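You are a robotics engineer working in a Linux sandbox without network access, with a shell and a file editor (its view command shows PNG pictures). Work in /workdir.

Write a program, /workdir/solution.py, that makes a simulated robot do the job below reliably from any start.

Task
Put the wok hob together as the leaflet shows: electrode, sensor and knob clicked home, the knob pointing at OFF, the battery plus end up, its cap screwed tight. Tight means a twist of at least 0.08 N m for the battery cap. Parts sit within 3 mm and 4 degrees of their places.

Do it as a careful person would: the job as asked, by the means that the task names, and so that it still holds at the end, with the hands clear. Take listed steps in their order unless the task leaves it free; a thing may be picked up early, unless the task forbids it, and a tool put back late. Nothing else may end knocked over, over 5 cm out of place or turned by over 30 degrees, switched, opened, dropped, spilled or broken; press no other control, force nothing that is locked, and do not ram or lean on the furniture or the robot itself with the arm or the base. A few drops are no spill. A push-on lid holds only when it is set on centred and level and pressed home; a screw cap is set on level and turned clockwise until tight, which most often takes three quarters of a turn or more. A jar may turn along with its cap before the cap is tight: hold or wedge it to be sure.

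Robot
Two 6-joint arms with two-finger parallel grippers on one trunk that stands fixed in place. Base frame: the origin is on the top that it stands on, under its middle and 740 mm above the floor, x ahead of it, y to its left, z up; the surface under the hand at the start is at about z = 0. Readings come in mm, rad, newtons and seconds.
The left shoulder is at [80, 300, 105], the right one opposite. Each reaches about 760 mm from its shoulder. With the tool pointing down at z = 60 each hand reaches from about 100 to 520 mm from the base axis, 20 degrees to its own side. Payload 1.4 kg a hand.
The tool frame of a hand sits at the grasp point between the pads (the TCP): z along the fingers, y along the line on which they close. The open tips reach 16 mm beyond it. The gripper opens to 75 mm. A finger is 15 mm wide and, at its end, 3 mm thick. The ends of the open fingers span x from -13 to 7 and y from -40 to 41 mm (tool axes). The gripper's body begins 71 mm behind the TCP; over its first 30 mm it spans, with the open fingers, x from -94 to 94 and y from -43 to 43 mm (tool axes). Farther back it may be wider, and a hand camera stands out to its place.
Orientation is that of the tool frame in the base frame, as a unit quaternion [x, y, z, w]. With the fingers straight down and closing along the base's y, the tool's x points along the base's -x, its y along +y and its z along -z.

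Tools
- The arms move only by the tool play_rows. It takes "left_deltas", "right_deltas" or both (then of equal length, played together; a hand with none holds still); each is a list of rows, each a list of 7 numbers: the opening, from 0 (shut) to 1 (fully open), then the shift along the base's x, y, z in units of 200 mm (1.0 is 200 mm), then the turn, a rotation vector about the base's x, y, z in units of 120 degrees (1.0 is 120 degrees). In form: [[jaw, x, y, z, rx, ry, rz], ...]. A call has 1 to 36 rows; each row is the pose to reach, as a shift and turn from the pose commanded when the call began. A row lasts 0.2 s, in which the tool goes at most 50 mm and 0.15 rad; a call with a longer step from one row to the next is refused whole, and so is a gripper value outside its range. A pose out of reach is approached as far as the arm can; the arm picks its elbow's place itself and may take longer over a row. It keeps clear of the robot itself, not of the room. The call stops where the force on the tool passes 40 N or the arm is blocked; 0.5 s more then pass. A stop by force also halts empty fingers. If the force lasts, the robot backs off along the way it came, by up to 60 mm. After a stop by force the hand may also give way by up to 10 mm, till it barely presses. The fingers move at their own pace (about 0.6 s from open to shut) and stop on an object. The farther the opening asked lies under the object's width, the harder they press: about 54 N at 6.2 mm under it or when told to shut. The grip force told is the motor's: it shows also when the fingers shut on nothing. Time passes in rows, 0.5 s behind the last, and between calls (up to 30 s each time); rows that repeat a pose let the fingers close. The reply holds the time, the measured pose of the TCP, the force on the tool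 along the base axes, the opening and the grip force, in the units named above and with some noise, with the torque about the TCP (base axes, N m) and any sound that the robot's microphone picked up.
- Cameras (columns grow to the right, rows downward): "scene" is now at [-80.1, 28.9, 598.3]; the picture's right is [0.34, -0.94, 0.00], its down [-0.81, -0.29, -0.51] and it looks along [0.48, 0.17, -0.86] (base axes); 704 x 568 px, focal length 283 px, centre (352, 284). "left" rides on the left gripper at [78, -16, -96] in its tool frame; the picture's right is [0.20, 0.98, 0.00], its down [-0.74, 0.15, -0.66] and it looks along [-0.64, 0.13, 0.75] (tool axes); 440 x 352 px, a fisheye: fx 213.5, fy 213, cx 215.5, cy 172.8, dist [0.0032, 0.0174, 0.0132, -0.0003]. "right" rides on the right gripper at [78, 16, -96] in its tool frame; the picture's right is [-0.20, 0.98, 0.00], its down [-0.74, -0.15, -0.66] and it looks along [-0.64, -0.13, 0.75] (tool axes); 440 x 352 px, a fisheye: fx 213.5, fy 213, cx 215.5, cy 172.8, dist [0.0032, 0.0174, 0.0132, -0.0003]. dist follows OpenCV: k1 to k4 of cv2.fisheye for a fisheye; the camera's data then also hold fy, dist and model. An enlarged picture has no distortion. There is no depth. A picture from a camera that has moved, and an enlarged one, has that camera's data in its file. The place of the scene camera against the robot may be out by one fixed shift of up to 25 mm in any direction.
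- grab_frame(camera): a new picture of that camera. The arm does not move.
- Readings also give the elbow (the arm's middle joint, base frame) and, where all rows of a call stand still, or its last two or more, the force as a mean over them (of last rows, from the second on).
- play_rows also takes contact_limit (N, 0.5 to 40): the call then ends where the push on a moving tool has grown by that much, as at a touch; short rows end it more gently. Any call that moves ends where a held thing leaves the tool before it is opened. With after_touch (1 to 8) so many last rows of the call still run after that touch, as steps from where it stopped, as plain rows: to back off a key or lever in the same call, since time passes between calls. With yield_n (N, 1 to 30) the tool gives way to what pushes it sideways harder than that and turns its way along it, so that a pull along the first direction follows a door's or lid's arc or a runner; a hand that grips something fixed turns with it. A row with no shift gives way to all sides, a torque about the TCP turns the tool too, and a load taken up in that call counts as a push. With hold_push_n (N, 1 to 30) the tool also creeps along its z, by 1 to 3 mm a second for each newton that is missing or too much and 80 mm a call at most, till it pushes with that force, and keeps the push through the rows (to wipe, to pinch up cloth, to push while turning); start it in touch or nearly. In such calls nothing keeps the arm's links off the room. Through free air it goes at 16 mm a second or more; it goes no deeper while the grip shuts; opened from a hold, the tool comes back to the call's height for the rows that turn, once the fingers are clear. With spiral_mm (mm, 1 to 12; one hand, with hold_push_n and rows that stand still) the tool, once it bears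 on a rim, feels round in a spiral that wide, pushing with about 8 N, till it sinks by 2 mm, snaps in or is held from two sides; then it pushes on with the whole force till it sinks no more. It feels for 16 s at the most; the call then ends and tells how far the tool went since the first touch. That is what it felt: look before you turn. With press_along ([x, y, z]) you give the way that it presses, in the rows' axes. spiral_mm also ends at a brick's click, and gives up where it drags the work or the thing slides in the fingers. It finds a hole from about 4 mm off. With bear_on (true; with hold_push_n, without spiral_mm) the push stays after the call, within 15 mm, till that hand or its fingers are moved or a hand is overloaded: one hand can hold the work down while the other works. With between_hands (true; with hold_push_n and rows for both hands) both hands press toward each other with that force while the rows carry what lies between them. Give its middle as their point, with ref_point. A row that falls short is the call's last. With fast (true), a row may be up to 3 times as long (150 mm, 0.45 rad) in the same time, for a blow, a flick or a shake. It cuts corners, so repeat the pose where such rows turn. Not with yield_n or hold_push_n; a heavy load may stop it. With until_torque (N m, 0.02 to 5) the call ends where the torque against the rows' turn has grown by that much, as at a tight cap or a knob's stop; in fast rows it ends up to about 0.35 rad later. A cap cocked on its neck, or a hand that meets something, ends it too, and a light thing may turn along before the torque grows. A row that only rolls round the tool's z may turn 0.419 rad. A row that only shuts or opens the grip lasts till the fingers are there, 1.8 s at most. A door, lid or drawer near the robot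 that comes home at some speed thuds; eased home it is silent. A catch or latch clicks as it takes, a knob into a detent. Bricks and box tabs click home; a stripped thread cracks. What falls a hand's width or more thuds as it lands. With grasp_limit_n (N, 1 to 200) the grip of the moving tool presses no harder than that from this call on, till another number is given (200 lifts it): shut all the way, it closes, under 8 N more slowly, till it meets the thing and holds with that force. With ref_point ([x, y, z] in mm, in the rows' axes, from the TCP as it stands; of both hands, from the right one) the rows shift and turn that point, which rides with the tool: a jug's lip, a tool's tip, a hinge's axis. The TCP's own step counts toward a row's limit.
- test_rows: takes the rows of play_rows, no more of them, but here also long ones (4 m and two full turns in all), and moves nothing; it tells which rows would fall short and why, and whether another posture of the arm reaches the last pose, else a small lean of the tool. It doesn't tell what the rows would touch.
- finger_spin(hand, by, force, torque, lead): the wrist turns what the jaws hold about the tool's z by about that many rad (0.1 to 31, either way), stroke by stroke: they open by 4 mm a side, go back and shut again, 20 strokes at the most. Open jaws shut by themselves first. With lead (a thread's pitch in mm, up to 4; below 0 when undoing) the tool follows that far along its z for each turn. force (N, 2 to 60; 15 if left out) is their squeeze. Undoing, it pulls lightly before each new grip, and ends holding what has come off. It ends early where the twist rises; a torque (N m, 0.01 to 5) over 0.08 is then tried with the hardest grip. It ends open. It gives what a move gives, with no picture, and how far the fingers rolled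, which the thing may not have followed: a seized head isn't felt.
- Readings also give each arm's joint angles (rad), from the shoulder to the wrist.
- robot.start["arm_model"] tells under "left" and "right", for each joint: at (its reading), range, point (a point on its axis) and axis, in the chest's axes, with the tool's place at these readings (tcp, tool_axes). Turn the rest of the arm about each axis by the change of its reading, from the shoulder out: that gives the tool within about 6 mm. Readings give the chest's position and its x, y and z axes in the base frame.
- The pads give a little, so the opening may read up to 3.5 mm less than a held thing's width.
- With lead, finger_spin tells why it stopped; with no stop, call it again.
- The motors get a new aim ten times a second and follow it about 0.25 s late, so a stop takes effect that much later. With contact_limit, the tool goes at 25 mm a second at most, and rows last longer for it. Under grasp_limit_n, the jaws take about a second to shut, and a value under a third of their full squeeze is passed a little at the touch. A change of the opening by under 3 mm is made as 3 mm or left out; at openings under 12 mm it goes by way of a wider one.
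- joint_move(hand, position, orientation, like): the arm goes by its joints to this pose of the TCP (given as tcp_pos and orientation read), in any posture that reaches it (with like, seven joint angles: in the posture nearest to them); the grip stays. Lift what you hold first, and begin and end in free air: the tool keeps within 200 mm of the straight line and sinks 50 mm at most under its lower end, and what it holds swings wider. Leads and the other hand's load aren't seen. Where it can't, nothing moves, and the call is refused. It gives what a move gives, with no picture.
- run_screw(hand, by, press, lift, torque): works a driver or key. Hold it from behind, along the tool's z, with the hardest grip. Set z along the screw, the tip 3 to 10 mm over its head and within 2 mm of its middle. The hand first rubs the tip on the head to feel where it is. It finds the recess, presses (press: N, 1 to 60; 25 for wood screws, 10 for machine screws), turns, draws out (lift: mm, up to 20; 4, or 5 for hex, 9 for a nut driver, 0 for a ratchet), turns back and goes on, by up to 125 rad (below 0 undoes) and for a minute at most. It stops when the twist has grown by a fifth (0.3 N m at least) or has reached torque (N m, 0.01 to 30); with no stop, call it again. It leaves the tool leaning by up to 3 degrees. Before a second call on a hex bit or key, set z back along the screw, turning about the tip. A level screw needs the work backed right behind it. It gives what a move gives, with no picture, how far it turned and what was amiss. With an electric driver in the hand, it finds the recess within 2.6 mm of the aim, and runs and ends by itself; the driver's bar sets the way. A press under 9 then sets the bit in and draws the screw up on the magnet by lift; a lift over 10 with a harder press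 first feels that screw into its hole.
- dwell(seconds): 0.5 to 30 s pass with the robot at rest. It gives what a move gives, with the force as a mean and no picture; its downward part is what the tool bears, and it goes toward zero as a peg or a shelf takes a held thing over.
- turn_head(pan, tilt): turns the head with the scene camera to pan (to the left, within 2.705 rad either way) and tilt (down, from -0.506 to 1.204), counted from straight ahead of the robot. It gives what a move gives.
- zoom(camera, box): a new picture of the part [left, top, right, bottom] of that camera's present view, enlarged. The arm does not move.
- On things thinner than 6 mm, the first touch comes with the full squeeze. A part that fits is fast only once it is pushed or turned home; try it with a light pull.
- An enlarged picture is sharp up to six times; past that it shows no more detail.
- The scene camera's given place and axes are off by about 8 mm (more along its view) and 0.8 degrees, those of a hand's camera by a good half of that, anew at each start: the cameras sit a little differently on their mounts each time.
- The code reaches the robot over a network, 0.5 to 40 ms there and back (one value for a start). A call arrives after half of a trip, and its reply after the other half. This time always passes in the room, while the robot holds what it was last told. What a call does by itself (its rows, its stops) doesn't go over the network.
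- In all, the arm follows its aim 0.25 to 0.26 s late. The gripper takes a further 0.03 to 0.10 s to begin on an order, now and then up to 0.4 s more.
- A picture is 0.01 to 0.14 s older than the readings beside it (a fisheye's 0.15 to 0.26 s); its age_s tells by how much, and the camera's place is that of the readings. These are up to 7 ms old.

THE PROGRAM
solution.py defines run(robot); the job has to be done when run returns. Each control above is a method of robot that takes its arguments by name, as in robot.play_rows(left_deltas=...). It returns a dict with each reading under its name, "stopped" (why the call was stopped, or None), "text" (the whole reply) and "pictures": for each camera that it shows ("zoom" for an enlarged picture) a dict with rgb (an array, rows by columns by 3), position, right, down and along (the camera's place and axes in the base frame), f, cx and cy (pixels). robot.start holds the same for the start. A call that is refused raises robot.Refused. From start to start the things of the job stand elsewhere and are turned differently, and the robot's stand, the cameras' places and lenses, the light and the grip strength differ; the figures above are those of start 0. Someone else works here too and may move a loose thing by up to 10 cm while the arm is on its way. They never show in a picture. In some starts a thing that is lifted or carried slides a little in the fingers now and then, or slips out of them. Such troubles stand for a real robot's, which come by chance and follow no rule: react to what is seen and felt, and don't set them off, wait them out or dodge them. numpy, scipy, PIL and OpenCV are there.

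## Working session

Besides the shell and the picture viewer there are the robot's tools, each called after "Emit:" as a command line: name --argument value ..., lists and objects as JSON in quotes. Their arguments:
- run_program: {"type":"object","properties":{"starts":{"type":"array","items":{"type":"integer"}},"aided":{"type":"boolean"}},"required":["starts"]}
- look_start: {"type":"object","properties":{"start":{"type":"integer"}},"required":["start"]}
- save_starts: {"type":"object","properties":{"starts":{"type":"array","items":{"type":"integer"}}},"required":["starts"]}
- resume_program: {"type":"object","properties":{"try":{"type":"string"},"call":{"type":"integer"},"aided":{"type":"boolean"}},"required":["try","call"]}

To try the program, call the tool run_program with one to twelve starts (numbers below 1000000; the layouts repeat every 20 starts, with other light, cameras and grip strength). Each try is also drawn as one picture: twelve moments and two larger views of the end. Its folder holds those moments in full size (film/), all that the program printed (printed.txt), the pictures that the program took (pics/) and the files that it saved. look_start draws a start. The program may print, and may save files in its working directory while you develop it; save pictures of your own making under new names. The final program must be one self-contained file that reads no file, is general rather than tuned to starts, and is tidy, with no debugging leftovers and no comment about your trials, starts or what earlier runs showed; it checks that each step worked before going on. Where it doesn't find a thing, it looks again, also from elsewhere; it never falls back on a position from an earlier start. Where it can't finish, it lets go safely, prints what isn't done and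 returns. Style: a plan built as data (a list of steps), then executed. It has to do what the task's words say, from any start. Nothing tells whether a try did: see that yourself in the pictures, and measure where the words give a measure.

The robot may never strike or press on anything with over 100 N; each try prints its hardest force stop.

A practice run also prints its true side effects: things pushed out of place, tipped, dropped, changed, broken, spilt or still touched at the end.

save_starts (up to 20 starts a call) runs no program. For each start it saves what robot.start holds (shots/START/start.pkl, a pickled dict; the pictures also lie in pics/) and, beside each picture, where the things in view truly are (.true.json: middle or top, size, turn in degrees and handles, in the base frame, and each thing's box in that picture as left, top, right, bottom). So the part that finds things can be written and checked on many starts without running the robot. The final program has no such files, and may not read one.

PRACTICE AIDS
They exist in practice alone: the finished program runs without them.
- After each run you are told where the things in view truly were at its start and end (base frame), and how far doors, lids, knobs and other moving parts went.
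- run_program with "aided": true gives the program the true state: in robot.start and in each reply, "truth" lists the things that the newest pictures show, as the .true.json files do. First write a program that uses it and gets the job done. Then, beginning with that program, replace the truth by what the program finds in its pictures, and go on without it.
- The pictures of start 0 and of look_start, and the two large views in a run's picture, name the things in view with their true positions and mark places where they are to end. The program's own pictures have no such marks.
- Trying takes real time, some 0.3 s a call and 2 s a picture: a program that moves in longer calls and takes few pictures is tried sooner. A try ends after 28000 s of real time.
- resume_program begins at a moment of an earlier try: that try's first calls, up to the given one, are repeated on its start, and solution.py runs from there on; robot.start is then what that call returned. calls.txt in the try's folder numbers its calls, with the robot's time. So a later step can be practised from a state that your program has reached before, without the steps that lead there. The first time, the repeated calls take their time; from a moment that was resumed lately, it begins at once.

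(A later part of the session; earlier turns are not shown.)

```bash
cd /workdir/src; cat e_cell.py
```

```text
# ---------------------------------------------------------------- the work cell: moving about and looking

class Link:
    """Passes calls to the robot and keeps its latest readings."""

    def __init__(self, robot):
        self.robot, self.reading, self.heard = robot, robot.start, []

    def call(self, name, **arguments):
        try:
            reply = getattr(self.robot, name)(**arguments)
        except self.robot.Refused as refusal:
            raise Trouble(f'{name} was refused: {refusal}') from None
        if 'left_tcp_pos' in reply:
            self.reading = reply
        self.heard += re.findall('snap|click|pop', ' '.join(re.findall('heard.*', reply['text'])))
        return reply


PARKED = np.array([-0.25, -0.6, 1.75, 0.6, np.pi / 2, 0])
POSTURE_NOISE = np.diag(np.repeat([0.35, 0.08 * DEG], 3) ** 2)


class Router:
    """Finds an arm's way through free air to a goal, as corners in joint angles. Away from its ends it has to widen."""

    def __init__(self, cell, arm, goal, opening):
        self.cell, self.arm, self.opening, self.ends = cell, arm, opening, np.array([arm.q, goal])
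        self.points = arm.hand_points(opening, False)
        if arm.load is not None:
            self.points = np.vstack([self.points, apply(arm.load.in_hand, arm.load.points)])
        self.end_room, self.end_places = self.room(self.ends), self.places(self.ends)

    def room(self, q):
        return np.minimum(*self.cell.room(self.arm, q, self.points, opening=self.opening))

    def places(self, q):
        return place(self.arm.frames(q)[6], self.points[::20])

    def clear(self, way, widening, at_ends=np.inf):
        for a, b in zip(way, way[1:]):
            q = np.linspace(a, b, int(np.abs(b - a) @ [550, 550, 450, 250, 200, 130] / 25) + 2)
            away = norm(self.places(q)[:, None] - self.end_places, axis=-1).min(-1)
            needed = (np.minimum(self.end_room, at_ends) - 3 + widening * away).min(1)
            if not (self.room(q) > np.minimum(needed, 22)).all():
                return False
        return True

    @staticmethod
    def length(way):
        return sum(np.abs(b - a) @ [1.3, 1.3, 1.1, 1, 1, 0.8] for a, b in zip(way, way[1:]))

    def above(self, q, widening):
        """The ways, of one corner or none, on which the hand can rise from the posture q."""
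        arm, T = self.arm, self.arm.frames(q)[6]
        outward = unit((T[:3, 3] - apply(arm.base(), arm.foot)) * [1, 1, 0])
        found = [arm.joints(moved(T, Z * up + outward * out, np.cross(outward, Z) * lean * DEG)) for up, out, lean in (
            (40, 0, 0), (40, 0, 10), (50, -40, 0), (60, 40, 15), (90, 0, 0), (90, 0, 20), (160, 0, 10), (160, 0, 35))]
        return [[]] + [[r] for r in found if arm.slack(r) > 0.02 and self.clear([q, r], widening)]

    def plain(self, widening):
        """The straight way, or else the shortest one that goes up, over and down."""
        start, goal = self.ends
        if self.clear(self.ends, widening):
            return [goal]
        pairs = list(itertools.product(self.above(start, widening), self.above(goal, widening)))
        half = (start + goal) / 2
        middles = [[np.array([half[0], lift, elbow, 1.0, np.pi / 2, half[5]])]
                   for lift, elbow in ((0.0, 1.4), (-0.4, 1.8), (-0.2, 1.3))]
        middles += [[np.array([q[0], -0.2, 1.4, 1.0, np.pi / 2, q[5]]) for q in self.ends]]
        for group in ([[]], middles):
            for way in sorted(([start, *a, *m, *b, goal] for a, b in pairs for m in group), key=self.length)[:50]:
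                if self.clear(way, widening):
                    return way[1:]
        return None

    def explore(self, *margins):
        """A way found by growing trees of random steps from both ends till they see each other."""
        random, trees = np.random.default_rng(len(self.cell.setbacks)), [[[q]] for q in self.ends]
        anchors = np.array([*self.ends, *([q[0], -0.2, 1.3, 0.9, np.pi / 2, q[5]] for q in self.ends)])
        for side in (0, 1) * 300:
            aim = random.dirichlet([0.4] * 4) @ anchors + random.normal(0, 0.25, 6)
            twig = min(trees[side], key=lambda way: self.length([way[-1], aim]))
            q = twig[-1] + unit(aim - twig[-1]) * random.uniform(0.05, 0.5)
            if self.arm.slack(q) > 0.02 and self.clear([twig[-1], q], *margins):
                trees[side].append(twig + [q])
                out, back = (min(tree, key=lambda way: self.length([way[-1], q])) for tree in trees)
                if self.clear([out[-1], back[-1]], *margins):
                    return self.shortened(out + back[::-1], margins)
        return None

    def shortened(self, way, margins):
        if len(way) == 1:
            return []
        farthest = next((i for i in range(len(way) - 1, 1, -1) if self.clear([way[0], way[i]], *margins)), 1)
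        return [way[farthest]] + self.shortened(way[farthest:], margins)


class Cell:
    """The two arms, the three cameras and what stands between them."""

    def __init__(self, robot):
        self.link = Link(robot)
        self.arms = {hand: Arm(self.link, hand, robot.start) for hand in ('left', 'right')}
        self.lenses = {name: View(picture, name) for name, picture in robot.start['pictures'].items()}
        self.parts = {part.name: part for part in make_parts()}
        self.wood = {name: np.zeros((0, 3)) for name in self.lenses}
        self.hob = WORLD
        self.setbacks = []      # tool poses at which something went wrong

    def other(self, arm):
        return next(a for a in self.arms.values() if a is not arm)

    def fixtures(self):
        return [(BOARD, WORLD), (HOB, self.hob)]

    def pieces(self, but=()):
        return [(p.solids, p.T) for p in self.parts.values() if p.T is not None and p not in but]

    def things(self, but=()):
        return self.fixtures() + self.pieces(but)

    def feet(self):
        return [(arm.footing, arm.base()) for arm in self.arms.values()]

    def setbacks_near(self, tools):
        return sum(norm((tools - bad)[:, :3] * [35, 35, 35, 1], axis=(1, 2)) < 25 for bad in self.setbacks)

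    @property
    def middle_line(self):
        return self.arms['left'].base()[1, 3]

    # ------------------------------------------------------------ free moves

    def room(self, arm, q, points, things=None, enough=30.0, opening=FULL_OPENING, other_q=None):
        """The free room at the postures q: from the arm and points of its hand to the things, and to the robot itself.

        The latter is taken both as the arms truly stand and as they are read, since the robot's guard goes by that."""
        frames, other = arm.frames(q), self.other(arm)
        balls, hand = arm.balls(frames)[:, 3:], place(frames[6], points)
        things = things or self.things([arm.load]) + [(KEEP_CLEAR, WORLD)]
        other_q = other.q if other_q is None else other_q
        return (np.minimum(np.minimum(distance(things, hand, enough), hand[..., 2]).min(1),
                           (np.minimum(distance(things, balls, enough + 50), balls[..., 2]) - arm.radii[3:]).min(1)),
                np.minimum(self.elbow_room(arm, opening, frames, other.frames(other_q), arm.base()),
                           self.elbow_room(arm, opening, arm.chain(q), other.chain(other_q), np.eye(4))))

    def elbow_room(self, arm, opening, frames, theirs, base):
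        """How far an arm is from itself, from the other arm and from the head's mast, given the links' frames."""
        def apart(a, a_size, b, b_size):
            square = (a * a).sum(-1)[..., :, None] + (b * b).sum(-1)[..., None, :] - 2 * a @ np.swapaxes(b, -1, -2)
            return (np.sqrt(np.abs(square)) - np.reshape(a_size, (-1, 1)) - b_size).min((-1, -2))

        other, points = self.other(arm), arm.hand_points(opening, False)
        mast = apply(base, np.linspace((20, 0, 20), (-120, 0, 560), 12))
        their_hand = apply(theirs[6], other.hand_points(other.opening, False)[::4])
        fixed = np.vstack([other.balls(theirs), mast, their_hand])
        sizes = np.r_[other.radii[:3] - 6, other.radii[3:] + 6, [50] * len(mast), [15] * len(their_hand)] + 12
        padding = np.where(points[:, 0] < 10, np.clip(8 - points[:, 2] / 5, 0, 24), 28)
        scant = np.where(points[:, 0] < 10, np.clip(3 - points[:, 2] / 5, 0, 10), 28)
        balls, hand = arm.balls(frames), place(frames[6], points)
        return np.min([apart(hand, 0, fixed, sizes), apart(balls[:, 3:], arm.radii[3:], fixed, sizes),
                       distance([(arm.footing + other.footing[:1], base)], hand, 50).min(1) - 6,
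                       apart(hand, scant, balls[:, :3], arm.radii[:3]), apart(hand, padding, balls[:, 3:9], arm.radii[3:9]),
                       apart(hand, 0, balls[:, 9:13], arm.radii[9:13]),
                       apart(balls[:, 15:], arm.radii[15:] + 20, balls[:, :7], arm.radii[:7])], 0)

    def route(self, arm, goal, opening):
        """Corners of a clear way to the joint angles goal, or None."""
        router = Router(self, arm, goal, opening)
        return router.plain(0.15) or router.plain(0.03) or router.explore(0.05, 13) or router.explore(0.02, 7)

    def travel(self, arm, goal, opening=None):
        """Takes the arm through free air to the joint angles goal."""
        way = self.route(arm, goal, max(arm.opening, opening or 0))
        if way is None:
            raise Trouble(f'the {arm.hand} arm has no clear way')
        if opening is not None:
            arm.jaw = opening
        arm.reset()
        arm.follow([q + arm.give(q) for q in way], pace=1.0 if arm.load is None else 0.8, rest=2)

    def park(self, arm):
        for _ in range(3):
            if np.abs(arm.q - PARKED).max() < 0.1:
                return
            if self.route(arm, PARKED, arm.opening):
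                break
            arm.steer(raised(arm.tool, 25))
        self.travel(arm, PARKED)

    # ------------------------------------------------------------ pictures

    def camera_pose(self, camera):
        return self.lenses[camera].T if camera == 'scene' else self.arms[camera].tool @ self.arms[camera].mount()

    def camera_doubt(self, camera):
        if camera == 'scene':
            return POSTURE_NOISE / 4
        arm = self.arms[camera]
        J = arm.camera_slopes(arm.q)[1]
        return 4 * (J @ arm.spread @ J.T + POSTURE_NOISE)

    def look(self, camera, points=None, margin=0.0):
        """A picture, enlarged around the points and margin mm more if any are given. None if they are out of view."""
        lens = self.lenses[camera]
        lens.T = self.camera_pose(camera)
        if points is None:
            picture = self.link.call('grab_frame', camera=camera)['pictures'][camera]
        else:
            points = np.reshape(points, (-1, 3))
            pixels = lens.pixels(points)
            if not lens.shows(pixels).any():
                return None
            low, high = np.maximum(pixels.min(0), 0), np.minimum(pixels.max(0), lens.size)
            shape = lens.size / lens.size[0] if camera == 'scene' else np.ones(2)
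            extra = 2 * margin * lens.focal[0] / norm(points.mean(0) - lens.T[:3, 3])
            widest = lens.size[0] if camera == 'scene' else 250
            size = shape * np.clip(((high - low + extra) / shape).max(), lens.size[0] / 6, widest)
            low = np.clip((low + high - size) / 2, 0, lens.size - size)
            picture = self.link.call('zoom', camera=camera, box=np.r_[low, low + size].tolist())['pictures']['zoom']
        view = View(picture, camera)
        view.T, view.trim = lens.T, self.arms[camera].trim if camera in self.arms else np.eye(4)
        view.robot = [thing for arm in self.arms.values() for thing in arm.bulk()]
        return view

    def sample_wood(self, views):
        """Notes the colour of the board, against which a camera's other colours are judged."""
        for view in views:
            pixels = grid((0, 0), view.size, (30, 30)).reshape(-1, 2)
            on_board = cast(self.fixtures() + view.robot, view.T[:3, 3], view.rays(pixels))[1] == 0
            colours = sample(view.smooth, pixels[None])[0][on_board & view.shows(pixels)]
            self.wood[view.camera] = np.vstack([self.wood[view.camera], colours])

    def landmarks(self, views, T, solids=HOB + BOARD):
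        """Sights of the hob for views of one camera whose pose is T, nudged by the first six unknowns."""
        def blockers(view):
            return lambda x: [(s, inv(T @ nudge(x)) @ P) for s, P in self.pieces()] + [
                (s, inv(view.T) @ P) for s, P in view.robot]

        return [Sight(view, solids, lambda x: inv(T @ nudge(x)), blockers(view)) for view in views]

    def find_camera(self, views, doubt):
        """Fits the pose of a camera to the hob in its views, searching as widely as the doubt asks."""
        T, wide = views[0].T, views[0]
        start = np.zeros(6)
        off = np.sqrt(np.trace(doubt[3:, 3:]) + np.trace(doubt[:3, :3]) / norm(T[:3, 3] - 72 * Z) ** 2)
        if off * wide.focal[0] > 4:
            tries = []
            for roll in (0, -3 * DEG, 3 * DEG) if off > 2 * DEG else (0,):
                sight, = self.landmarks([wide], T @ pose(rot(Z * roll)))
                trace = Trace(wide, HOB, sight.place(start), sight.blockers(start))
                if len(trace.at) < 30:
                    continue
                middle = trace.at.mean(0)
                for shift in trace.slides(min(2.5 * off, 0.25) * wide.focal[0], 2):
                    turn = T[:3, :3].T @ swing(wide.rays(middle + shift), wide.rays(middle)) + Z * roll
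                    tries.append(fit_edges(self.landmarks([wide], T), doubt, np.r_[0, 0, 0, turn], (14, 8, 4)))
            if tries:
                start = max(tries, key=lambda fit: fit.share).x
        return fit_edges(self.landmarks(views, T), doubt, start, (8, 4, 3))

    def take_bearings(self, arm, views):
        """Learns the arm's errors from views of the hob that its camera has just taken."""
        q, doubt = arm.q, self.camera_doubt(arm.hand)
        fit = self.find_camera(views, doubt)
        note('bearings', arm.hand, fit.share, fit.counts, fit.x[:3], fit.x[3:] / DEG)  # dev
        if fit.share < 0.6 or sum(fit.counts) < 80:
            return False
        known = np.linalg.inv(fit.spread)
        alone = np.linalg.inv(known - 0.999 * np.linalg.inv(doubt))
        arm.fixes.append((q, views[0].T @ nudge(alone @ known @ fit.x), np.linalg.inv(alone + POSTURE_NOISE)))
        arm.learn()
        for view in views:
            view.T = view.T @ nudge(fit.x)
        self.sample_wood(views)
        return True

    # ------------------------------------------------------------ getting to know the place

    def raise_arms(self):
        """Lifts both hands from where they start and swings them out of the head camera's view."""
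        for arm in self.arms.values():
            up = arm.ideal_joints(moved(arm.aim, (-10, 0, 150), -32 * DEG * Y))
            arm.follow([up, PARKED])

    def find_hob(self):
        """Finds the hob with the head camera, which fixes the world frame and that camera's true pose in it."""
        for pan in (0.15, 0.6, -0.35):
            self.link.call('turn_head', pan=pan, tilt=1.0)
            view = self.lenses['scene'] = View(self.link.call('grab_frame', camera='scene')['pictures']['scene'], 'scene')
            view.robot, tries = [], []
            doubt = np.diag(np.repeat([25, 1.5 * DEG], 3) ** 2)
            for y, yaw in itertools.product(range(-150, 400, 130), (0, -8 * DEG, 8 * DEG)):
                hob = pose(rot(Z * yaw), (370, y, 0))
                trace = Trace(view, HOB, inv(view.told) @ hob, spacing=3)
                if len(trace.at) > 50:
                    at = view.pixels(apply(hob, 72 * Z)) + trace.slides(0.11 * view.focal[0])[0]
                    hob[:2, 3] = view.on_level(at, 72)[:2]
                    T = inv(hob) @ view.told
                    fit = fit_edges(self.landmarks([view], T, HOB), doubt, reaches=(10, 6, 3, 3))
                    tries.append((fit.share, T @ nudge(fit.x)))
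            for _, view.T in sorted(tries, key=lambda t: -t[0])[:3]:
                views = [self.look('scene', HOB[0].corners, 15)]
                if views[0] is None:
                    continue
                views[0].robot = []
                fit = self.find_camera(views, doubt / 9)
                note('hob', fit.share, [round(t[0], 2) for t in tries])  # dev
                if fit.share < 0.75:
                    continue
                view.T = views[0].T = view.T @ nudge(fit.x)
                stand = view.T @ inv(view.told)
                R = rot(Z * heading(stand[:3, 0]))
                for arm in self.arms.values():
                    arm.stand = pose(R, (view.T[:3, 3] - R @ view.told[:3, 3]) * [1, 1, 0])
                views += [self.look('scene', [(x, y, 0) for x in (-170, 170) for y in ys])
                          for ys in ((100, 420), (-420, -100))]
                fit = fit_edges(self.landmarks([v for v in views if v], view.T), doubt / 25, reaches=(6, 4, 3))
                view.T = view.T @ nudge(fit.x)
                self.sample_wood(v for v in views if v)
                note('scene', fit.borne / (fit.counts + .1), fit.x[:3], fit.x[3:] / DEG, inv(arm.stand)[:3, 3])  # dev
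                return
        raise Trouble('the hob is not in sight')

    def viewpoints(self, arm, target, distances, heights, lowest):
        """Joint angles at which the hand's camera sees the target above its fingertips, with the hand in free air."""
        poses = []
        for far, height, side, roll in itertools.product(distances, heights, range(0, 360, 20), range(0, 360, 30)):
            R = rot(Z * side * DEG) @ rot(Y * (90 + height) * DEG) @ rot(Z * roll * DEG)
            poses.append(pose(R @ rot(-20 * DEG * X), target - far * R[:, 2]))
        q = arm.joints(np.array(poses) @ inv(arm.mount()))
        q = q[arm.slack(q) > 0.1]
        frames, points = arm.frames(q), arm.hand_points(FULL_OPENING, False)
        free = np.minimum(*self.room(arm, q, points, enough=45)) > 40
        return q[free & (place(frames[6], points)[..., 2].min(1) > lowest) & (frames[6][:, 2, 2] < -0.3)]

    def calibrate(self, arm):
        """Shows the hob to the hand's camera from the postures that tell most about the arm's errors."""
        options = self.viewpoints(arm, np.array([0, 0, 72.0]), (230, 290, 360), (30, 45, 60, 75), 150)
        noise = 4 * POSTURE_NOISE
        for _ in range(20):
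            poses, J = arm.camera_slopes(options)
            gain = np.linalg.slogdet(J @ arm.spread @ np.swapaxes(J, 1, 2) + noise)[1]
            if not arm.fixes:
                gain = poses[:, 2, 3] / 30
            best = np.argmax(gain - 0.8 * norm(options - arm.q, axis=1))
            q, options = options[best], np.delete(options, best, 0)
            if self.route(arm, q, FULL_OPENING) is None:
                continue
            self.travel(arm, q)
            views = [self.look(arm.hand), self.look(arm.hand, HOB[0].corners)]
            self.take_bearings(arm, [v for v in views if v])
            if len(arm.fixes) >= 7:
                note('errors', arm.errors[:3], arm.errors[3:18] / DEG, arm.errors[18:21], arm.errors[21:] / DEG)  # dev
                return
        raise Trouble(f'the {arm.hand} camera does not make out the hob')
```

```bash
cd /workdir/src; cat f_parts.py g_look.py
```

```text
# ---------------------------------------------------------------- the parts and the ways to hold them

ANY_PITCH = np.arange(-180, 180, 7.5)
STEEP_PITCH = np.arange(-7.5, 40, 7.5)


@dataclass
class Grip:
    """Where the pads may take a part: on a band of its height, width apart, with their middle at one of the spots."""
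    width: float
    band: tuple
    spots: list = ()
    pitches: object = field(default_factory=lambda: ANY_PITCH)
    frames: tuple = (WORLD,)
    spare: float = 12.0
    cost: float = 0.0

    def holds(self):
        """The tool's poses in the part's frame, each with a cost.

        That grows as the line of contact gets shorter, and as the hand's camera comes to see the part end-on."""
        for spot, pitch, back in itertools.product(self.spots, self.pitches, (0, 1.2, 2.4, 3.6)):
            T = pose(rot(Y * (180 - pitch) * DEG), spot) @ pose(p=-PAD - Z * back)
            line = apply(inv(T), [(spot[0], spot[1], z) for z in np.arange(*self.band, 0.25)])
            sides = FINGER[0].planes[(np.abs(FINGER[0].planes[:, 1]) < 0.1) & (FINGER[0].planes[:, 2] > -0.9)]
            contact = 0.25 * np.clip(-(line @ sides[:, :3].T + sides[:, 3]).max(1) / 3, 0, 1).sum()
            if contact > 2.5:
                for frame in self.frames:
                    yield frame @ T, self, self.cost + 8 / contact + max(0, 3 - abs(wrap(pitch + 37, 180)) / 10)


class Shoulder(Grip):
    """A grip on a part's thin top, the fingertips just over the band's foot: there they can press without sliding."""

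    def holds(self):
        for pitch, frame in itertools.product(np.arange(-30, 76, 7.5), self.frames):
            T = frame @ pose(rot(Y * (180 - pitch) * DEG)) @ pose(p=-PAD)
            yield moved(T, Z * (self.band[0] + 1.5 - apply(T, FINGER[0].corners)[:, 2].min())), self, 0.0


def turns(count, first=0.0):
    return [pose(rot(Z * (first + 2 * np.pi * i / count))) for i in range(count)]


def by_ends(length):
    """The grip of a lying pin by its two ends, good for pulling it out of a tight spot."""
    return Grip(length, (-3, 3), [(0, 0, 0)], np.arange(-30, 31, 15), (pose(rot(X * 90 * DEG), Z * length / 2),
                                                                     pose(rot(X * -90 * DEG), Z * length / 2)), cost=1.5)


@dataclass(eq=False)
class Part:
    name: str
    solids: list
    grips: list
    rests: tuple = (0, 90, 180)     # the tilts, in degrees, at which it may be put down
    symmetry: int = 24              # in how many turns about its axis it looks alike; 24 stands for round
    weight: float = 0.3
    shoulder: Shoulder = None
    reversible: bool = False        # alike either way up
    pivot: float = None             # the height about which it can be turned over and still show much the same outline
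    T: object = None
    last_seen: object = None
    in_hand: object = None
    seat: object = None
    seated: bool = False
    fast: bool = False              # clicked home or screwed tight
    presses: int = 0
    squeezes: int = 0
    attempts: int = 0

    def __post_init__(self):
        corners = np.vstack([s.skin(4) for s in self.solids])
        self.height, self.radius = corners[:, 2].max(), norm(corners[:, :2], axis=1).max()
        self.middle, self.reach = Z * self.height / 2, np.hypot(self.radius, self.height / 2)
        self.points = skin(self.solids, max(4, self.reach / 6))
        self.hull = corners[ConvexHull(corners).vertices]
        self.spins = np.array(turns(self.symmetry))
        self.regular_holds = [hold for grip in self.grips for hold in grip.holds()]
        self.set_holds()

    def set_holds(self, more=()):
        poses, self.hold_grips, costs = zip(*self.regular_holds, *more)
        self.holds, self.hold_costs = np.array(poses), np.array(costs)

    @property
    def round(self):
        return self.symmetry == 24

    @property
    def centre(self):
        return apply(self.T, self.middle)

    def lose(self):
        self.last_seen, self.T, self.seated = self.centre, None, False

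    def resting(self, spot, tilt, yaw):
        """Its pose when it rests with its middle over the spot."""
        T = pose(rot(Z * yaw) @ rot(Y * tilt), spot) @ pose(p=-self.middle)
        return moved(T, Z * (spot[2] - apply(T, self.hull)[:, 2].min()))

    def attitudes(self):
        """The ways in which it may be found lying, in groups from likely to unlikely."""
        def tilted(*tilts):
            return [T @ pose(rot(Y * tilt * DEG)) for tilt in tilts for T in turns(1 if tilt % 180 == 0 else 16)]

        if self.height > 3 * self.radius:
            return tilted(0, 90, 180), tilted(68, 112, 45, 135)
        return tilted(0, 180), tilted(12, 28, 90), tilted(50, 150)

    def tidy(self, T):
        """The same pose, with a round part's meaningless turn set so that its y axis lies level."""
        if not self.round:
            return T
        if self.reversible and T[2, 2] < 0:
            T = T @ pose(rot(X * np.pi), 2 * self.middle)
        return pose(rot(Z * heading(T[:3, 2])) @ rot(Y * np.arccos(np.clip(T[2, 2], -1, 1))), T[:3, 3])


def make_parts():
    def wall(radius, height):
        return [(0, radius, height), (0, -radius, height)]

    return [Part('electrode', ELECTRODE, [Grip(12.4, (9, 25), [(0, 0, 17.5), (0, 0, 19)]), by_ends(35)], (90,),
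                 shoulder=Shoulder(2.4, (29, 35))),
            Part('sensor', SENSOR, [Grip(13, (9, 22), [(0, 0, 16.5), (0, 0, 18)]), by_ends(37)], (90,),
                 shoulder=Shoulder(6, (22, 31))),
            Part('burner head', BURNER_HEAD, [Grip(32, (24, 39.5), [(0, 0, 33)], np.arange(-45, 61, 7.5))], (0,),
                 weight=1.7),
            Part('flame ring', FLAME_RING, [Grip(13.8, (0, 13.5), wall(41.2, 11.5), STEEP_PITCH, spare=14)], (0,),
                 weight=1.8, reversible=True),
            Part('ring cover', RING_COVER, [Grip(20.8, (6.6, 13.8), wall(39.6, 11), STEEP_PITCH, spare=14)], (0,),
                 weight=1.5, pivot=10.5),
            Part('crown', CROWN, [Grip(38, (10, 21.4), [(0, 0, 15.5)])], pivot=16),
            Part('crown cover', CROWN_COVER, [Grip(42, (7, 14), [(0, 0, 10.5)])], pivot=10.5),
            Part('collar', COLLAR, [Grip(47.4, (0.5, 8.3), [(0, 0, 7), (0, 0, 2)])], (0,), reversible=True),
            Part('battery', BATTERY, [Grip(14, (0, 49), [(0, 0, 45), (0, 0, 48)]), by_ends(50.5)], (0, 90)),
            Part('knob', KNOB, [Grip(38, (0, 12), [(0, 0, 8)], frames=turns(24)),
                                Grip(11, (15, 26), [(0, 0, 23)], frames=turns(2), cost=3)], symmetry=1, pivot=6,
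                 shoulder=Shoulder(11, (15, 26), frames=turns(2))),
            Part('battery cap', CAP, [Grip(30, (0, 23.5), [(0, 0, 14)])], pivot=12.5),
            Part('wok stand', WOK_STAND, [Grip(6.3, (62, 73.5), [(50, 0, 64), (-50, 0, 64)], np.arange(-15, 61, 7.5),
                                               turns(1, 45 * DEG), 14)], (0,), 4, weight=4.0)]


# ---------------------------------------------------------------- measuring parts

@dataclass
class Finding:
    """Where a part is, how well the pictures bear that out, and the cameras' poses that go with it."""
    T: np.ndarray
    share: float
    evidence: float
    cameras: dict


def measure(cell, part, views, T, doubt, reach=3.0):
    """Fits a part, about T give or take doubt (mm, degrees), together with the cameras, to the views."""
    cameras = {view.camera: view for view in views}
    names = list(cameras)
    prior = block_diag(np.diag((np.array(doubt) * np.repeat([1, DEG], 3)) ** 2), *map(cell.camera_doubt, names))
    about = pose(p=apply(T, part.middle))
    fixed = cell.things([p for p in cell.parts.values() if p is part or not p.seated])
    loose = cell.pieces([p for p in cell.parts.values() if p is part or p.seated])

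    def at(x):
        return about @ nudge(x) @ inv(about) @ T

    def eye(view, x):
        return inv(view.trim) @ view.T @ nudge(x[6 + 6 * names.index(view.camera):])

    def sight(view, solids, where, weight):
        def blockers(x):
            C = inv(eye(view, x))
            return [(s, C @ P) for s, P in fixed + loose + [(part.solids, at(x))] if s is not solids] + [
                (s, inv(view.T) @ P) for s, P in view.robot]

        return Sight(view, solids, lambda x: inv(eye(view, x)) @ where(x), blockers, weight,
                     view.focal[0] / norm(about[:3, 3] - view.T[:3, 3]))

    sights = [sight(view, part.solids, at, 1.0) for view in views]
    sights += [sight(view, solids, lambda x, P=P: P, 0.5) for view in views for solids, P in fixed]
    start = np.concatenate([np.zeros(6)] + [gap(WORLD, inv(v.T) @ v.trim @ v.T) for v in cameras.values()])
    fit = fit_edges(sights, prior, start, np.geomspace(reach, 0.3, 3 + int(np.log2(reach))))
    borne, count, evidence = (values[:len(views)].sum() for values in (fit.borne, fit.counts, fit.evidence))
    found = Finding(at(fit.x), borne / (count + 8), evidence, {view.camera: eye(view, fit.x) for view in views})
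    note('measure', part.name, [v.id for v in views], found.share, fit.borne[:len(views)], fit.counts[:len(views)], 'x', fit.x[:3], fit.x[3:6] / DEG, 'cam', fit.x[6:9])  # dev
    for v in views:  # dev
        if found.share > _LOG['views'][v.id].get('share', -1): _LOG['views'][v.id].update(share=found.share, fitT=found.cameras[v.camera], fit=(part.name, found.T))  # dev
    return found


SURE_SHARE, LEAST_SHARE = 0.75, 0.52


def observe(cell, arm, part, guesses, doubt, also=(), least=LEAST_SHARE):
    """Measures a part with the hand's and the head's camera, beginning with each guess till one fits; None if none does.

    The pictures take in the points also, and the hob where it is near enough to steer by.
    The arm is told how far its camera turned out to be from where it was read."""
    points = np.vstack([apply(guesses[0], part.hull), *also])
    views = [cell.look(arm.hand, points, 8), cell.look('scene', points, 15)]
    if part.reach < 40 and distance([(HOB, cell.hob)], points, 60).min() < 60:
        views.append(cell.look(arm.hand, points, 200))
    views = [view for view in views if view]

    def starts():
        yield from guesses
        for T, view in itertools.product(guesses, views):
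            C, middle = inv(view.T), apply(T, part.middle)
            trace = Trace(view, part.solids, C @ T, [(s, C @ P) for s, P in view.robot + cell.things([part])])
            far = norm(middle - view.T[:3, 3])
            for shift in trace.slides(9 * view.focal[0] / far) if len(trace.at) > 30 else ():
                shift = view.T[:3, 3] + far * view.rays(view.pixels(middle) + shift) - middle
                if norm(shift) > 0.7:
                    yield moved(T, shift)

    best = Finding(None, 0.0, 0.0, {})
    for T in starts() if views else ():
        best = max(best, measure(cell, part, views, T, doubt), key=lambda found: found.share)
        if best.share > SURE_SHARE:
            break
    if best.share < least:
        return None
    if part.pivot and not part.fast and arm.load is None:
        over = measure(cell, part, views, best.T @ pose(rot(X * np.pi), 2 * part.pivot * Z), (2, 2, 2, 4, 4, 4))
        best = over if over.evidence > best.evidence + 20 else best
    if arm.hand in best.cameras:
        arm.trim = best.cameras[arm.hand] @ inv(cell.camera_pose(arm.hand)) @ arm.trim
    return best.T


def confirmed(cell, part):
    """Whether a close look of the head camera shows the part where it is thought to be."""
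    view = cell.look('scene', apply(part.T, part.hull), 15)
    return view is None or measure(cell, part, [view], part.T, (0.7, 0.7, 0.3, 1, 1, 1.5), 2).share > LEAST_SHARE
```

```bash
cd /workdir/src; cat g_search.py
```

```text
# ---------------------------------------------------------------- searching for parts

# Ranges of lightness, redness and blueness, as logarithms against the colour of the board's wood.
PAINTS = {'black': ((-3, -0.1), (-0.23, -0.08), (0.24, 0.45)), 'white': ((-0.1, 1.2), (-0.24, -0.12), (0.21, 0.38)),
          'brass': ((-0.8, 0.9), (-0.13, 0.2), (-0.65, -0.24)), 'copper': ((-0.9, 0.5), (0.15, 0.5), (-0.62, -0.06)),
          'green': ((-1, 0.3), (-0.95, -0.35), (-0.3, 0.1)), 'red': ((-1.3, -0.2), (0.55, 1.1), (0.08, 0.34)),
          'steel': ((-0.45, 0.3), (-0.2, -0.09), (0.155, 0.27))}
SHINY = ('brass', 'copper', 'steel', 'white')
CLEAR_FIT, FAIR_FIT, POOR_FIT = 0.8, 0.6, 0.4
WORK_AREA = np.array([(-330.0, -480), (210, 520)])


def likeness(rgb, wood, paint):
    """How much colours look like a paint, from 0 to 1."""
    r, g, b = np.moveaxis(np.log((rgb + 8) / np.float32(wood + 8)), -1, 0)
    result = 1
    for value, (low, high), soft in zip((g, r - g, b - g - 0.1 * np.minimum(g, 0)), PAINTS[paint], (0.2, 0.06, 0.04)):
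        result = result * np.clip(1 + np.minimum(value - low, high - value) / soft, 0, 1)
    return result


class Survey:
    """A plan view of some of the work area, in which parts are looked for by their colours and shapes."""

    def __init__(self, cell, camera, around=None, radius=0, tile=200):
        low, high = WORK_AREA if around is None else np.clip([around[:2] - radius, around[:2] + radius], *WORK_AREA)
        high = np.maximum(high, low + 40)
        middles = grid(low, high, np.ceil((high - low) / tile).astype(int)).reshape(-1, 2)
        views = [cell.look(camera, (*middle, 12), 0.62 * tile) for middle in middles]
        views = [view for view in views if view] or [cell.look(camera, apply(cell.camera_pose(camera), 100 * Z), 100)]
        self.view = view = stitch(views, low, high)
        self.cell, self.robot, wood = cell, views[0].robot, np.median(cell.wood[camera], 0)
        self.eye, self.small = view.T[:3, 3], view.shrunk(2)
        self.grain = grain(self.small)
        self.paints = {paint: likeness(self.small, wood, paint) * self.small.any(2) for paint in PAINTS}
        self.glare = np.float32(self.small[..., :2].min(2) > 240)
        self.rays = view.rays(grid((0, 0), view.size, view.size // 4))
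        x = view.on_level(grid((0, 0), view.size, view.size // 4), 12)[..., 0]
        on_case = cast([(HOB[:1], cell.hob)], self.eye, self.rays.reshape(-1, 3))[1].reshape(x.shape) == 0
        self.unexplained = np.float32(on_case | (x < 160))
        self.explain(self.robot + cell.feet())
        self.in_sight = self.unexplained.copy()
        self.explain([(HOB[2:], cell.hob)] + cell.pieces())

    def explain(self, things):
        which = cast(things, self.eye, self.rays.reshape(-1, 3))[1].reshape(self.unexplained.shape)
        self.unexplained *= cv2.erode(np.float32(which < 0), np.ones((3, 3)))

    def spots(self, part, thorough):
        """Pixels at which there is a patch of the part's colour and size, the likeliest first, and then its seat.

        A thorough search also takes in the tops of other parts and all round the seat."""
        paint, n = part.solids[0].paint, int(part.reach / 2) + 5
        rays = unit(np.insert(grid((-2 * n - 1,) * 2, (2 * n + 1,) * 2, (2 * n + 1,) * 2), 2, -2000, axis=2))
        own = [i for i, solid in enumerate(part.solids) if solid.paint == paint]
        poses = [T @ spin @ pose(p=-part.middle) for T in part.attitudes()[0] for spin in turns(1 if part.round else 7)]
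        hits = [cast([(part.solids, T)], 2000 * Z, rays.reshape(-1, 3))[1] for T in poses]
        shadow = np.isin(hits, own).mean(0).reshape(rays.shape[:2])
        kernel = np.float32(shadow / shadow.sum() - (shadow == 0) / (shadow == 0).sum())
        patches = cv2.resize(self.paints[paint], self.unexplained.shape[::-1], interpolation=cv2.INTER_AREA)
        found = []
        for area in [self.unexplained] + [self.in_sight] * thorough:
            score = cv2.filter2D(patches * area, -1, kernel, borderType=cv2.BORDER_CONSTANT)
            best = peaks(score, int(4 + part.reach / 3))[:int(2 + 110 / part.reach)]
            found += [4 * p + 2 for p in best if score[p[1], p[0]] > 0.15]
        if part.seat is not None:
            around = grid((-100, -100), (100, 100), [5 if thorough and part.reach < 40 else 1] * 2).reshape(-1, 2)
            found += [p for p in self.view.pixels(apply(part.seat, part.middle)) + around if self.view.shows(p)]
        return found

    def overlap(self, part, T, blockers, reach):
        """How well the part's colours cover those in the picture, for each shift up to reach, and how much of it shows."""
        corners = self.view.pixels(apply(T, part.hull))
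        pixels = grid(corners.min(0) - 16, corners.max(0) + 16, [int(26 + part.reach / 4)] * 2).reshape(-1, 2)
        rays = self.view.rays(pixels)
        depth, which = cast([(part.solids, T)], self.eye, rays)
        shows = (depth < cast(blockers, self.eye, rays)[0]) & self.view.shows(pixels)
        paints = np.array([s.paint for s in part.solids])[which]
        around = (which < 0) & (sample(self.unexplained, pixels[None] / 4)[0] > 0.5)
        right, area = np.zeros((2, 2 * reach + 1, 2 * reach + 1))
        for paint in sorted({s.paint for s in part.solids}):
            own, main = shows & (paints == paint), paint == part.solids[0].paint
            maybe = np.maximum(self.paints[paint], 0.7 * self.glare) if paint in SHINY else self.paints[paint]
            right += shifted_sums(maybe, pixels[own] / 2, np.full(own.sum(), 2 - main), reach)
            area += own.sum() * (2 - main)
            if main or paint == 'copper':
                area += shifted_sums(self.paints[paint], pixels[around] / 2, np.full(around.sum(), 0.7), reach)
        return right / np.maximum(area, 1), shows.sum() / max((which >= 0).sum(), 1)

    def trace(self, part, T, blockers):
        C = inv(self.view.T)
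        return Trace(self.view, part.solids, C @ T, [(s, C @ P) for s, P in blockers])

    def slide(self, part, T, blockers, reach):
        """The best match, and the pose with it, as a part at T is shifted by up to reach mm."""
        score = self.overlap(part, T, blockers, reach)[0]
        score *= 0.3 + np.maximum(self.trace(part, T, blockers).agreement(self.grain, 2, reach), 0)
        centre = apply(T, part.middle)
        there = self.view.on_level(self.view.pixels(centre) + 2 * (peaks(score, 1)[0] - reach), centre[2])
        return score.max(), moved(T, there - centre)

    def grounded(self, part, T):
        """The pose along the line of sight at which the part rests on what is under it."""
        centre = apply(T, part.middle)
        way = unit(self.eye - centre)
        shifts = np.outer(np.arange(-40, 60, 0.5), way)
        points = apply(T, np.vstack([part.points, part.hull])) + shifts[:, None]
        room = np.minimum(distance(self.cell.things([part]) + [(UNDER_BOARD, WORLD)], points, 3), points[..., 2]).min(1)
        free = (room[:-1] > -0.2) | ((room[:-1] > -2) & (room[1:] < room[:-1] + 0.03))
        return moved(T, shifts[free.argmax()]) if free.any() else T

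    def refine(self, part, T, blockers, sunk=False):
        """How well the part fits the picture near T, from 0 to 1, and its pose there."""
        C = inv(self.view.T)
        lean = 1 if abs(T[2, 2]) > 0.999 else 3 if abs(T[2, 2]) < 0.01 else 12
        for reaches in ((8, 5), (4, 3)):
            about = pose(p=apply(T, part.middle))
            sight = Sight(self.view, part.solids, lambda x: C @ about @ nudge(x) @ inv(about) @ T,
                          lambda x: [(s, C @ P) for s, P in blockers])
            fit = fit_edges([sight], np.r_[[1 if sunk else 5] * 2, 0.3, lean * DEG, lean * DEG, 12 * DEG], reaches=reaches)
            T = self.view.T @ sight.place(fit.x)
            sunk = sunk and part.radius * norm(T[:2, 2]) < 1.5
            T = T if sunk else self.grounded(part, T)
        colour, seen = self.overlap(part, T, blockers, 0)
        trace = self.trace(part, T, blockers)
        borne = trace.support() - 0.5
        edges = 0.5 + borne @ np.where(trace.outline, 1, 0.5) / max(trace.outline.sum(), 20)
        favour = 0.06 * sunk + 0.05 * (T[2, 2] < -0.99) - 0.003 * lean     # for poses that plainer ones can mimic
        return edges * min(1, colour.item() + 0.15) * np.clip(3 * seen - 0.8, 0, 1) + favour, T

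    def identify(self, part, pixel, attitudes):
        """The best fit of a part, in one of the attitudes, around a pixel."""
        ray, blockers = self.view.rays(pixel), self.cell.things([part])
        ground = self.eye[2] + ray[2] * min(cast(blockers, self.eye, ray[None])[0][0], -self.eye[2] / ray[2])
        blockers = [([s], P) for solids, P in blockers + self.robot for s in solids
                    if norm(np.cross(apply(P, s.centre) - self.eye, ray)) < s.reach + part.reach + 15]
        tries = []
        for T in attitudes:
            height = ground - apply(T, part.hull - part.middle)[:, 2].min()
            T = moved(T, self.view.on_level(pixel, height)) @ pose(p=-part.middle)
            tries.append(self.slide(part, T, blockers, int(7 + part.reach / 5)))
        nests = [pose(p=hole) for hole in HOLDER_HOLES if part.radius < 8] + [part.seat] * (part.seat is not None)
        fits = [self.refine(part, T, blockers, sunk=True) for T in nests
                if norm(self.view.pixels(apply(T, part.middle)) - pixel) < 30]
        for _, T in sorted((t for t in tries if t[0] > 0.22), key=first, reverse=True)[:3]:
            if not part.round:
                T = max((self.slide(part, T @ spin, blockers, 4) for spin in turns(20 * part.symmetry)[:20]), key=first)[1]
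            if abs(T[2, 2]) < 0.9:
                T = max((self.slide(part, moved(T, turn=Z * yaw * DEG), blockers, 4) for yaw in (-8, 0, 8)), key=first)[1]
            fits.append(self.refine(part, T, blockers))
        return max(fits, key=first, default=(0.0, None))

    def find(self, parts, least, thorough=False):
        """Gives a pose to each of the parts that the view shows; the clearest cases are settled first."""
        best = {part: (0.0, None) for part in parts}

        def accept(part, enough):
            quality, T = best[part]
            if quality > 0 and np.mean(distance(self.cell.pieces(), apply(T, part.points), 5) < 2) > 0.5:
                best[part] = 0.0, None
            elif quality > enough:
                part.T = part.tidy(T)
                self.explain([(part.solids, T)])
                note('found', part.name, group, quality, part.centre, np.arccos(T[2, 2]) / DEG, 'true', _true(part.name))  # dev

        for group in range(3):
            for part in sorted((p for p in parts if p.T is None), key=lambda p: -p.reach):
                for attitudes, pixel in itertools.product(part.attitudes()[group:group + 1], self.spots(part, thorough)):
                    if best[part][0] <= CLEAR_FIT:
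                        best[part] = max(best[part], self.identify(part, pixel, attitudes), key=first)
                accept(part, CLEAR_FIT)
        for part in sorted((p for p in parts if p.T is None), key=lambda p: -best[p][0]):
            accept(part, least)

    def misses(self, part):
        """Whether the place where the part was is in plain view and the part isn't there."""
        colour, seen = self.overlap(part, part.T, self.cell.things([part]) + self.robot, 2)
        return seen > 0.9 and colour.max() < 0.45


def lookouts(cell, near):
    """Brings the hands' cameras over the work area, first where the head camera doesn't see, and surveys from there."""
    points = np.insert(grid((-300, -410), (150, 450), (18, 34)).reshape(-1, 2), 2, 14, axis=1)
    eye, parked = cell.lenses['scene'].T[:3, 3], [thing for arm in cell.arms.values() for thing in arm.bulk()]
    points = points[distance(cell.things() + parked + cell.feet(), points + 20 * Z, 20) > 12]
    hidden = cast(cell.things() + parked, eye, unit(points - eye))[0] < norm(points - eye, axis=1)
    urge = hidden * np.where(points[:, 0] < -130, 1, 0.3) + 0.01
    urge *= 1 + 5 * sum(norm(points - p, axis=1) < 130 for p in near)
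    close = norm(points[:, None] - points, axis=2) < 85
    while urge.any():
        group = close[np.argmax(close @ urge)]
        target, urge[group] = np.average(points[group], 0, urge[group]), 0
        for arm in sorted(cell.arms.values(), key=lambda a: norm(apply(a.base(), a.foot) - target)):
            cell.park(cell.other(arm))
            options = cell.viewpoints(arm, target, (240, 290), (55, 70, 85), 110)
            eyes = (arm.frames(options)[6] @ arm.mount())[:, :3, 3]
            costs = norm(options - arm.q, axis=1) / 10 - unit(eyes - target)[:, 2]
            q = next((q for q in options[np.argsort(costs)[:3]] if cell.route(arm, q, arm.opening)), None)
            if q is not None:
                cell.travel(arm, q)
                yield Survey(cell, arm.hand, target, 125, 125)
                break


def search(cell, parts, patience=None):
    """Looks for parts: near where they were, then everywhere with the arms away, then from so many lookouts.

    With no end to its patience, it settles for a poor likeness at last."""
    near = [part.last_seen for part in parts if part.last_seen is not None]

    def surveys():
        for spot in near:
            yield Survey(cell, 'scene', spot, 190), CLEAR_FIT
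        for arm in cell.arms.values():
            cell.park(arm)
        whole = Survey(cell, 'scene')
        yield whole, FAIR_FIT
        if near:
            yield whole, CLEAR_FIT, True
        for close in itertools.islice(lookouts(cell, near), patience):
            yield close, FAIR_FIT
        if patience is None:
            yield whole, POOR_FIT, True

    for survey, *terms in surveys():
        survey.find(parts, *terms)
        if all(part.T is not None for part in parts):
            return


def locate_hob(cell, widely):
    """How well the head camera makes out the hob, and the hob's pose."""
    view = cell.look('scene', apply(cell.hob, HOB[0].corners), 110 if widely else 15)
    C, middle, guesses, found = inv(view.T), apply(cell.hob, 72 * Z), [cell.hob], []
    blockers = [(s, C @ P) for s, P in view.robot + cell.pieces()]
    for yaw in range(-30, 31, 6) if widely else ():
        T = moved(cell.hob, turn=Z * yaw * DEG)
        shift, = Trace(view, HOB, C @ T).slides(120 * view.focal[0] / norm(middle - view.T[:3, 3]))
        guesses.append(moved(T, view.on_level(view.pixels(middle) + shift, 72) - middle))
    for T in guesses:
        sight = Sight(view, HOB, lambda x: C @ T @ nudge(x), lambda x: blockers)
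        fit = fit_edges([sight], (10, 10, 0.001, 1e-6, 1e-6, 0.1), reaches=(10, 5, 3))
        found.append((fit.share * min(1, sum(fit.counts) / 80), T @ nudge(fit.x)))
    return max(found, key=first)


def follow_hob(cell):
    """Makes sure that the hob stands where it stood, or else gives it and its seated parts their new poses."""
    def shifted(T):
        return norm(apply(T, HOB[0].corners) - apply(cell.hob, HOB[0].corners), axis=1).max() > 1.5

    share, T = locate_hob(cell, False)
    note('HOB', share, gap(WORLD, T) * [1, 1, 1, 57, 57, 57])  # dev
    if share < 0.6 or shifted(T):
        for arm in cell.arms.values():
            cell.park(arm)
        share, T = locate_hob(cell, True)
        note('HOB WIDE', share, gap(WORLD, T) * [1, 1, 1, 57, 57, 57])  # dev
        if share > 0.6 and shifted(T):
            before, cell.hob = cell.hob, T
            cell.hob = locate_hob(cell, False)[1]
            for part in (p for p in cell.parts.values() if p.seated):
                part.T = cell.hob @ inv(before) @ part.T


def review(cell):
    """Makes sure that the loose parts are still where they were seen, and finds those that aren't."""
    follow_hob(cell)
    survey, parts = Survey(cell, 'scene', tile=540), cell.parts.values()
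    lost = [p for p in parts if p.T is None and p.last_seen is not None]
    gone = [p for p in parts if p.T is not None and not p.fast and survey.misses(p)
            and not (p.seated and (lost or confirmed(cell, p)))]
    seats = {part: part.T for part in gone if part.seated}
    for part in gone:
        note('GONE', part.name, part.centre, _true(part.name))  # dev
        part.lose()
    if gone:
        search(cell, lost + gone, 3)
    for part in (p for p in seats if p.T is None):
        part.T, part.seated = seats[part], True
```

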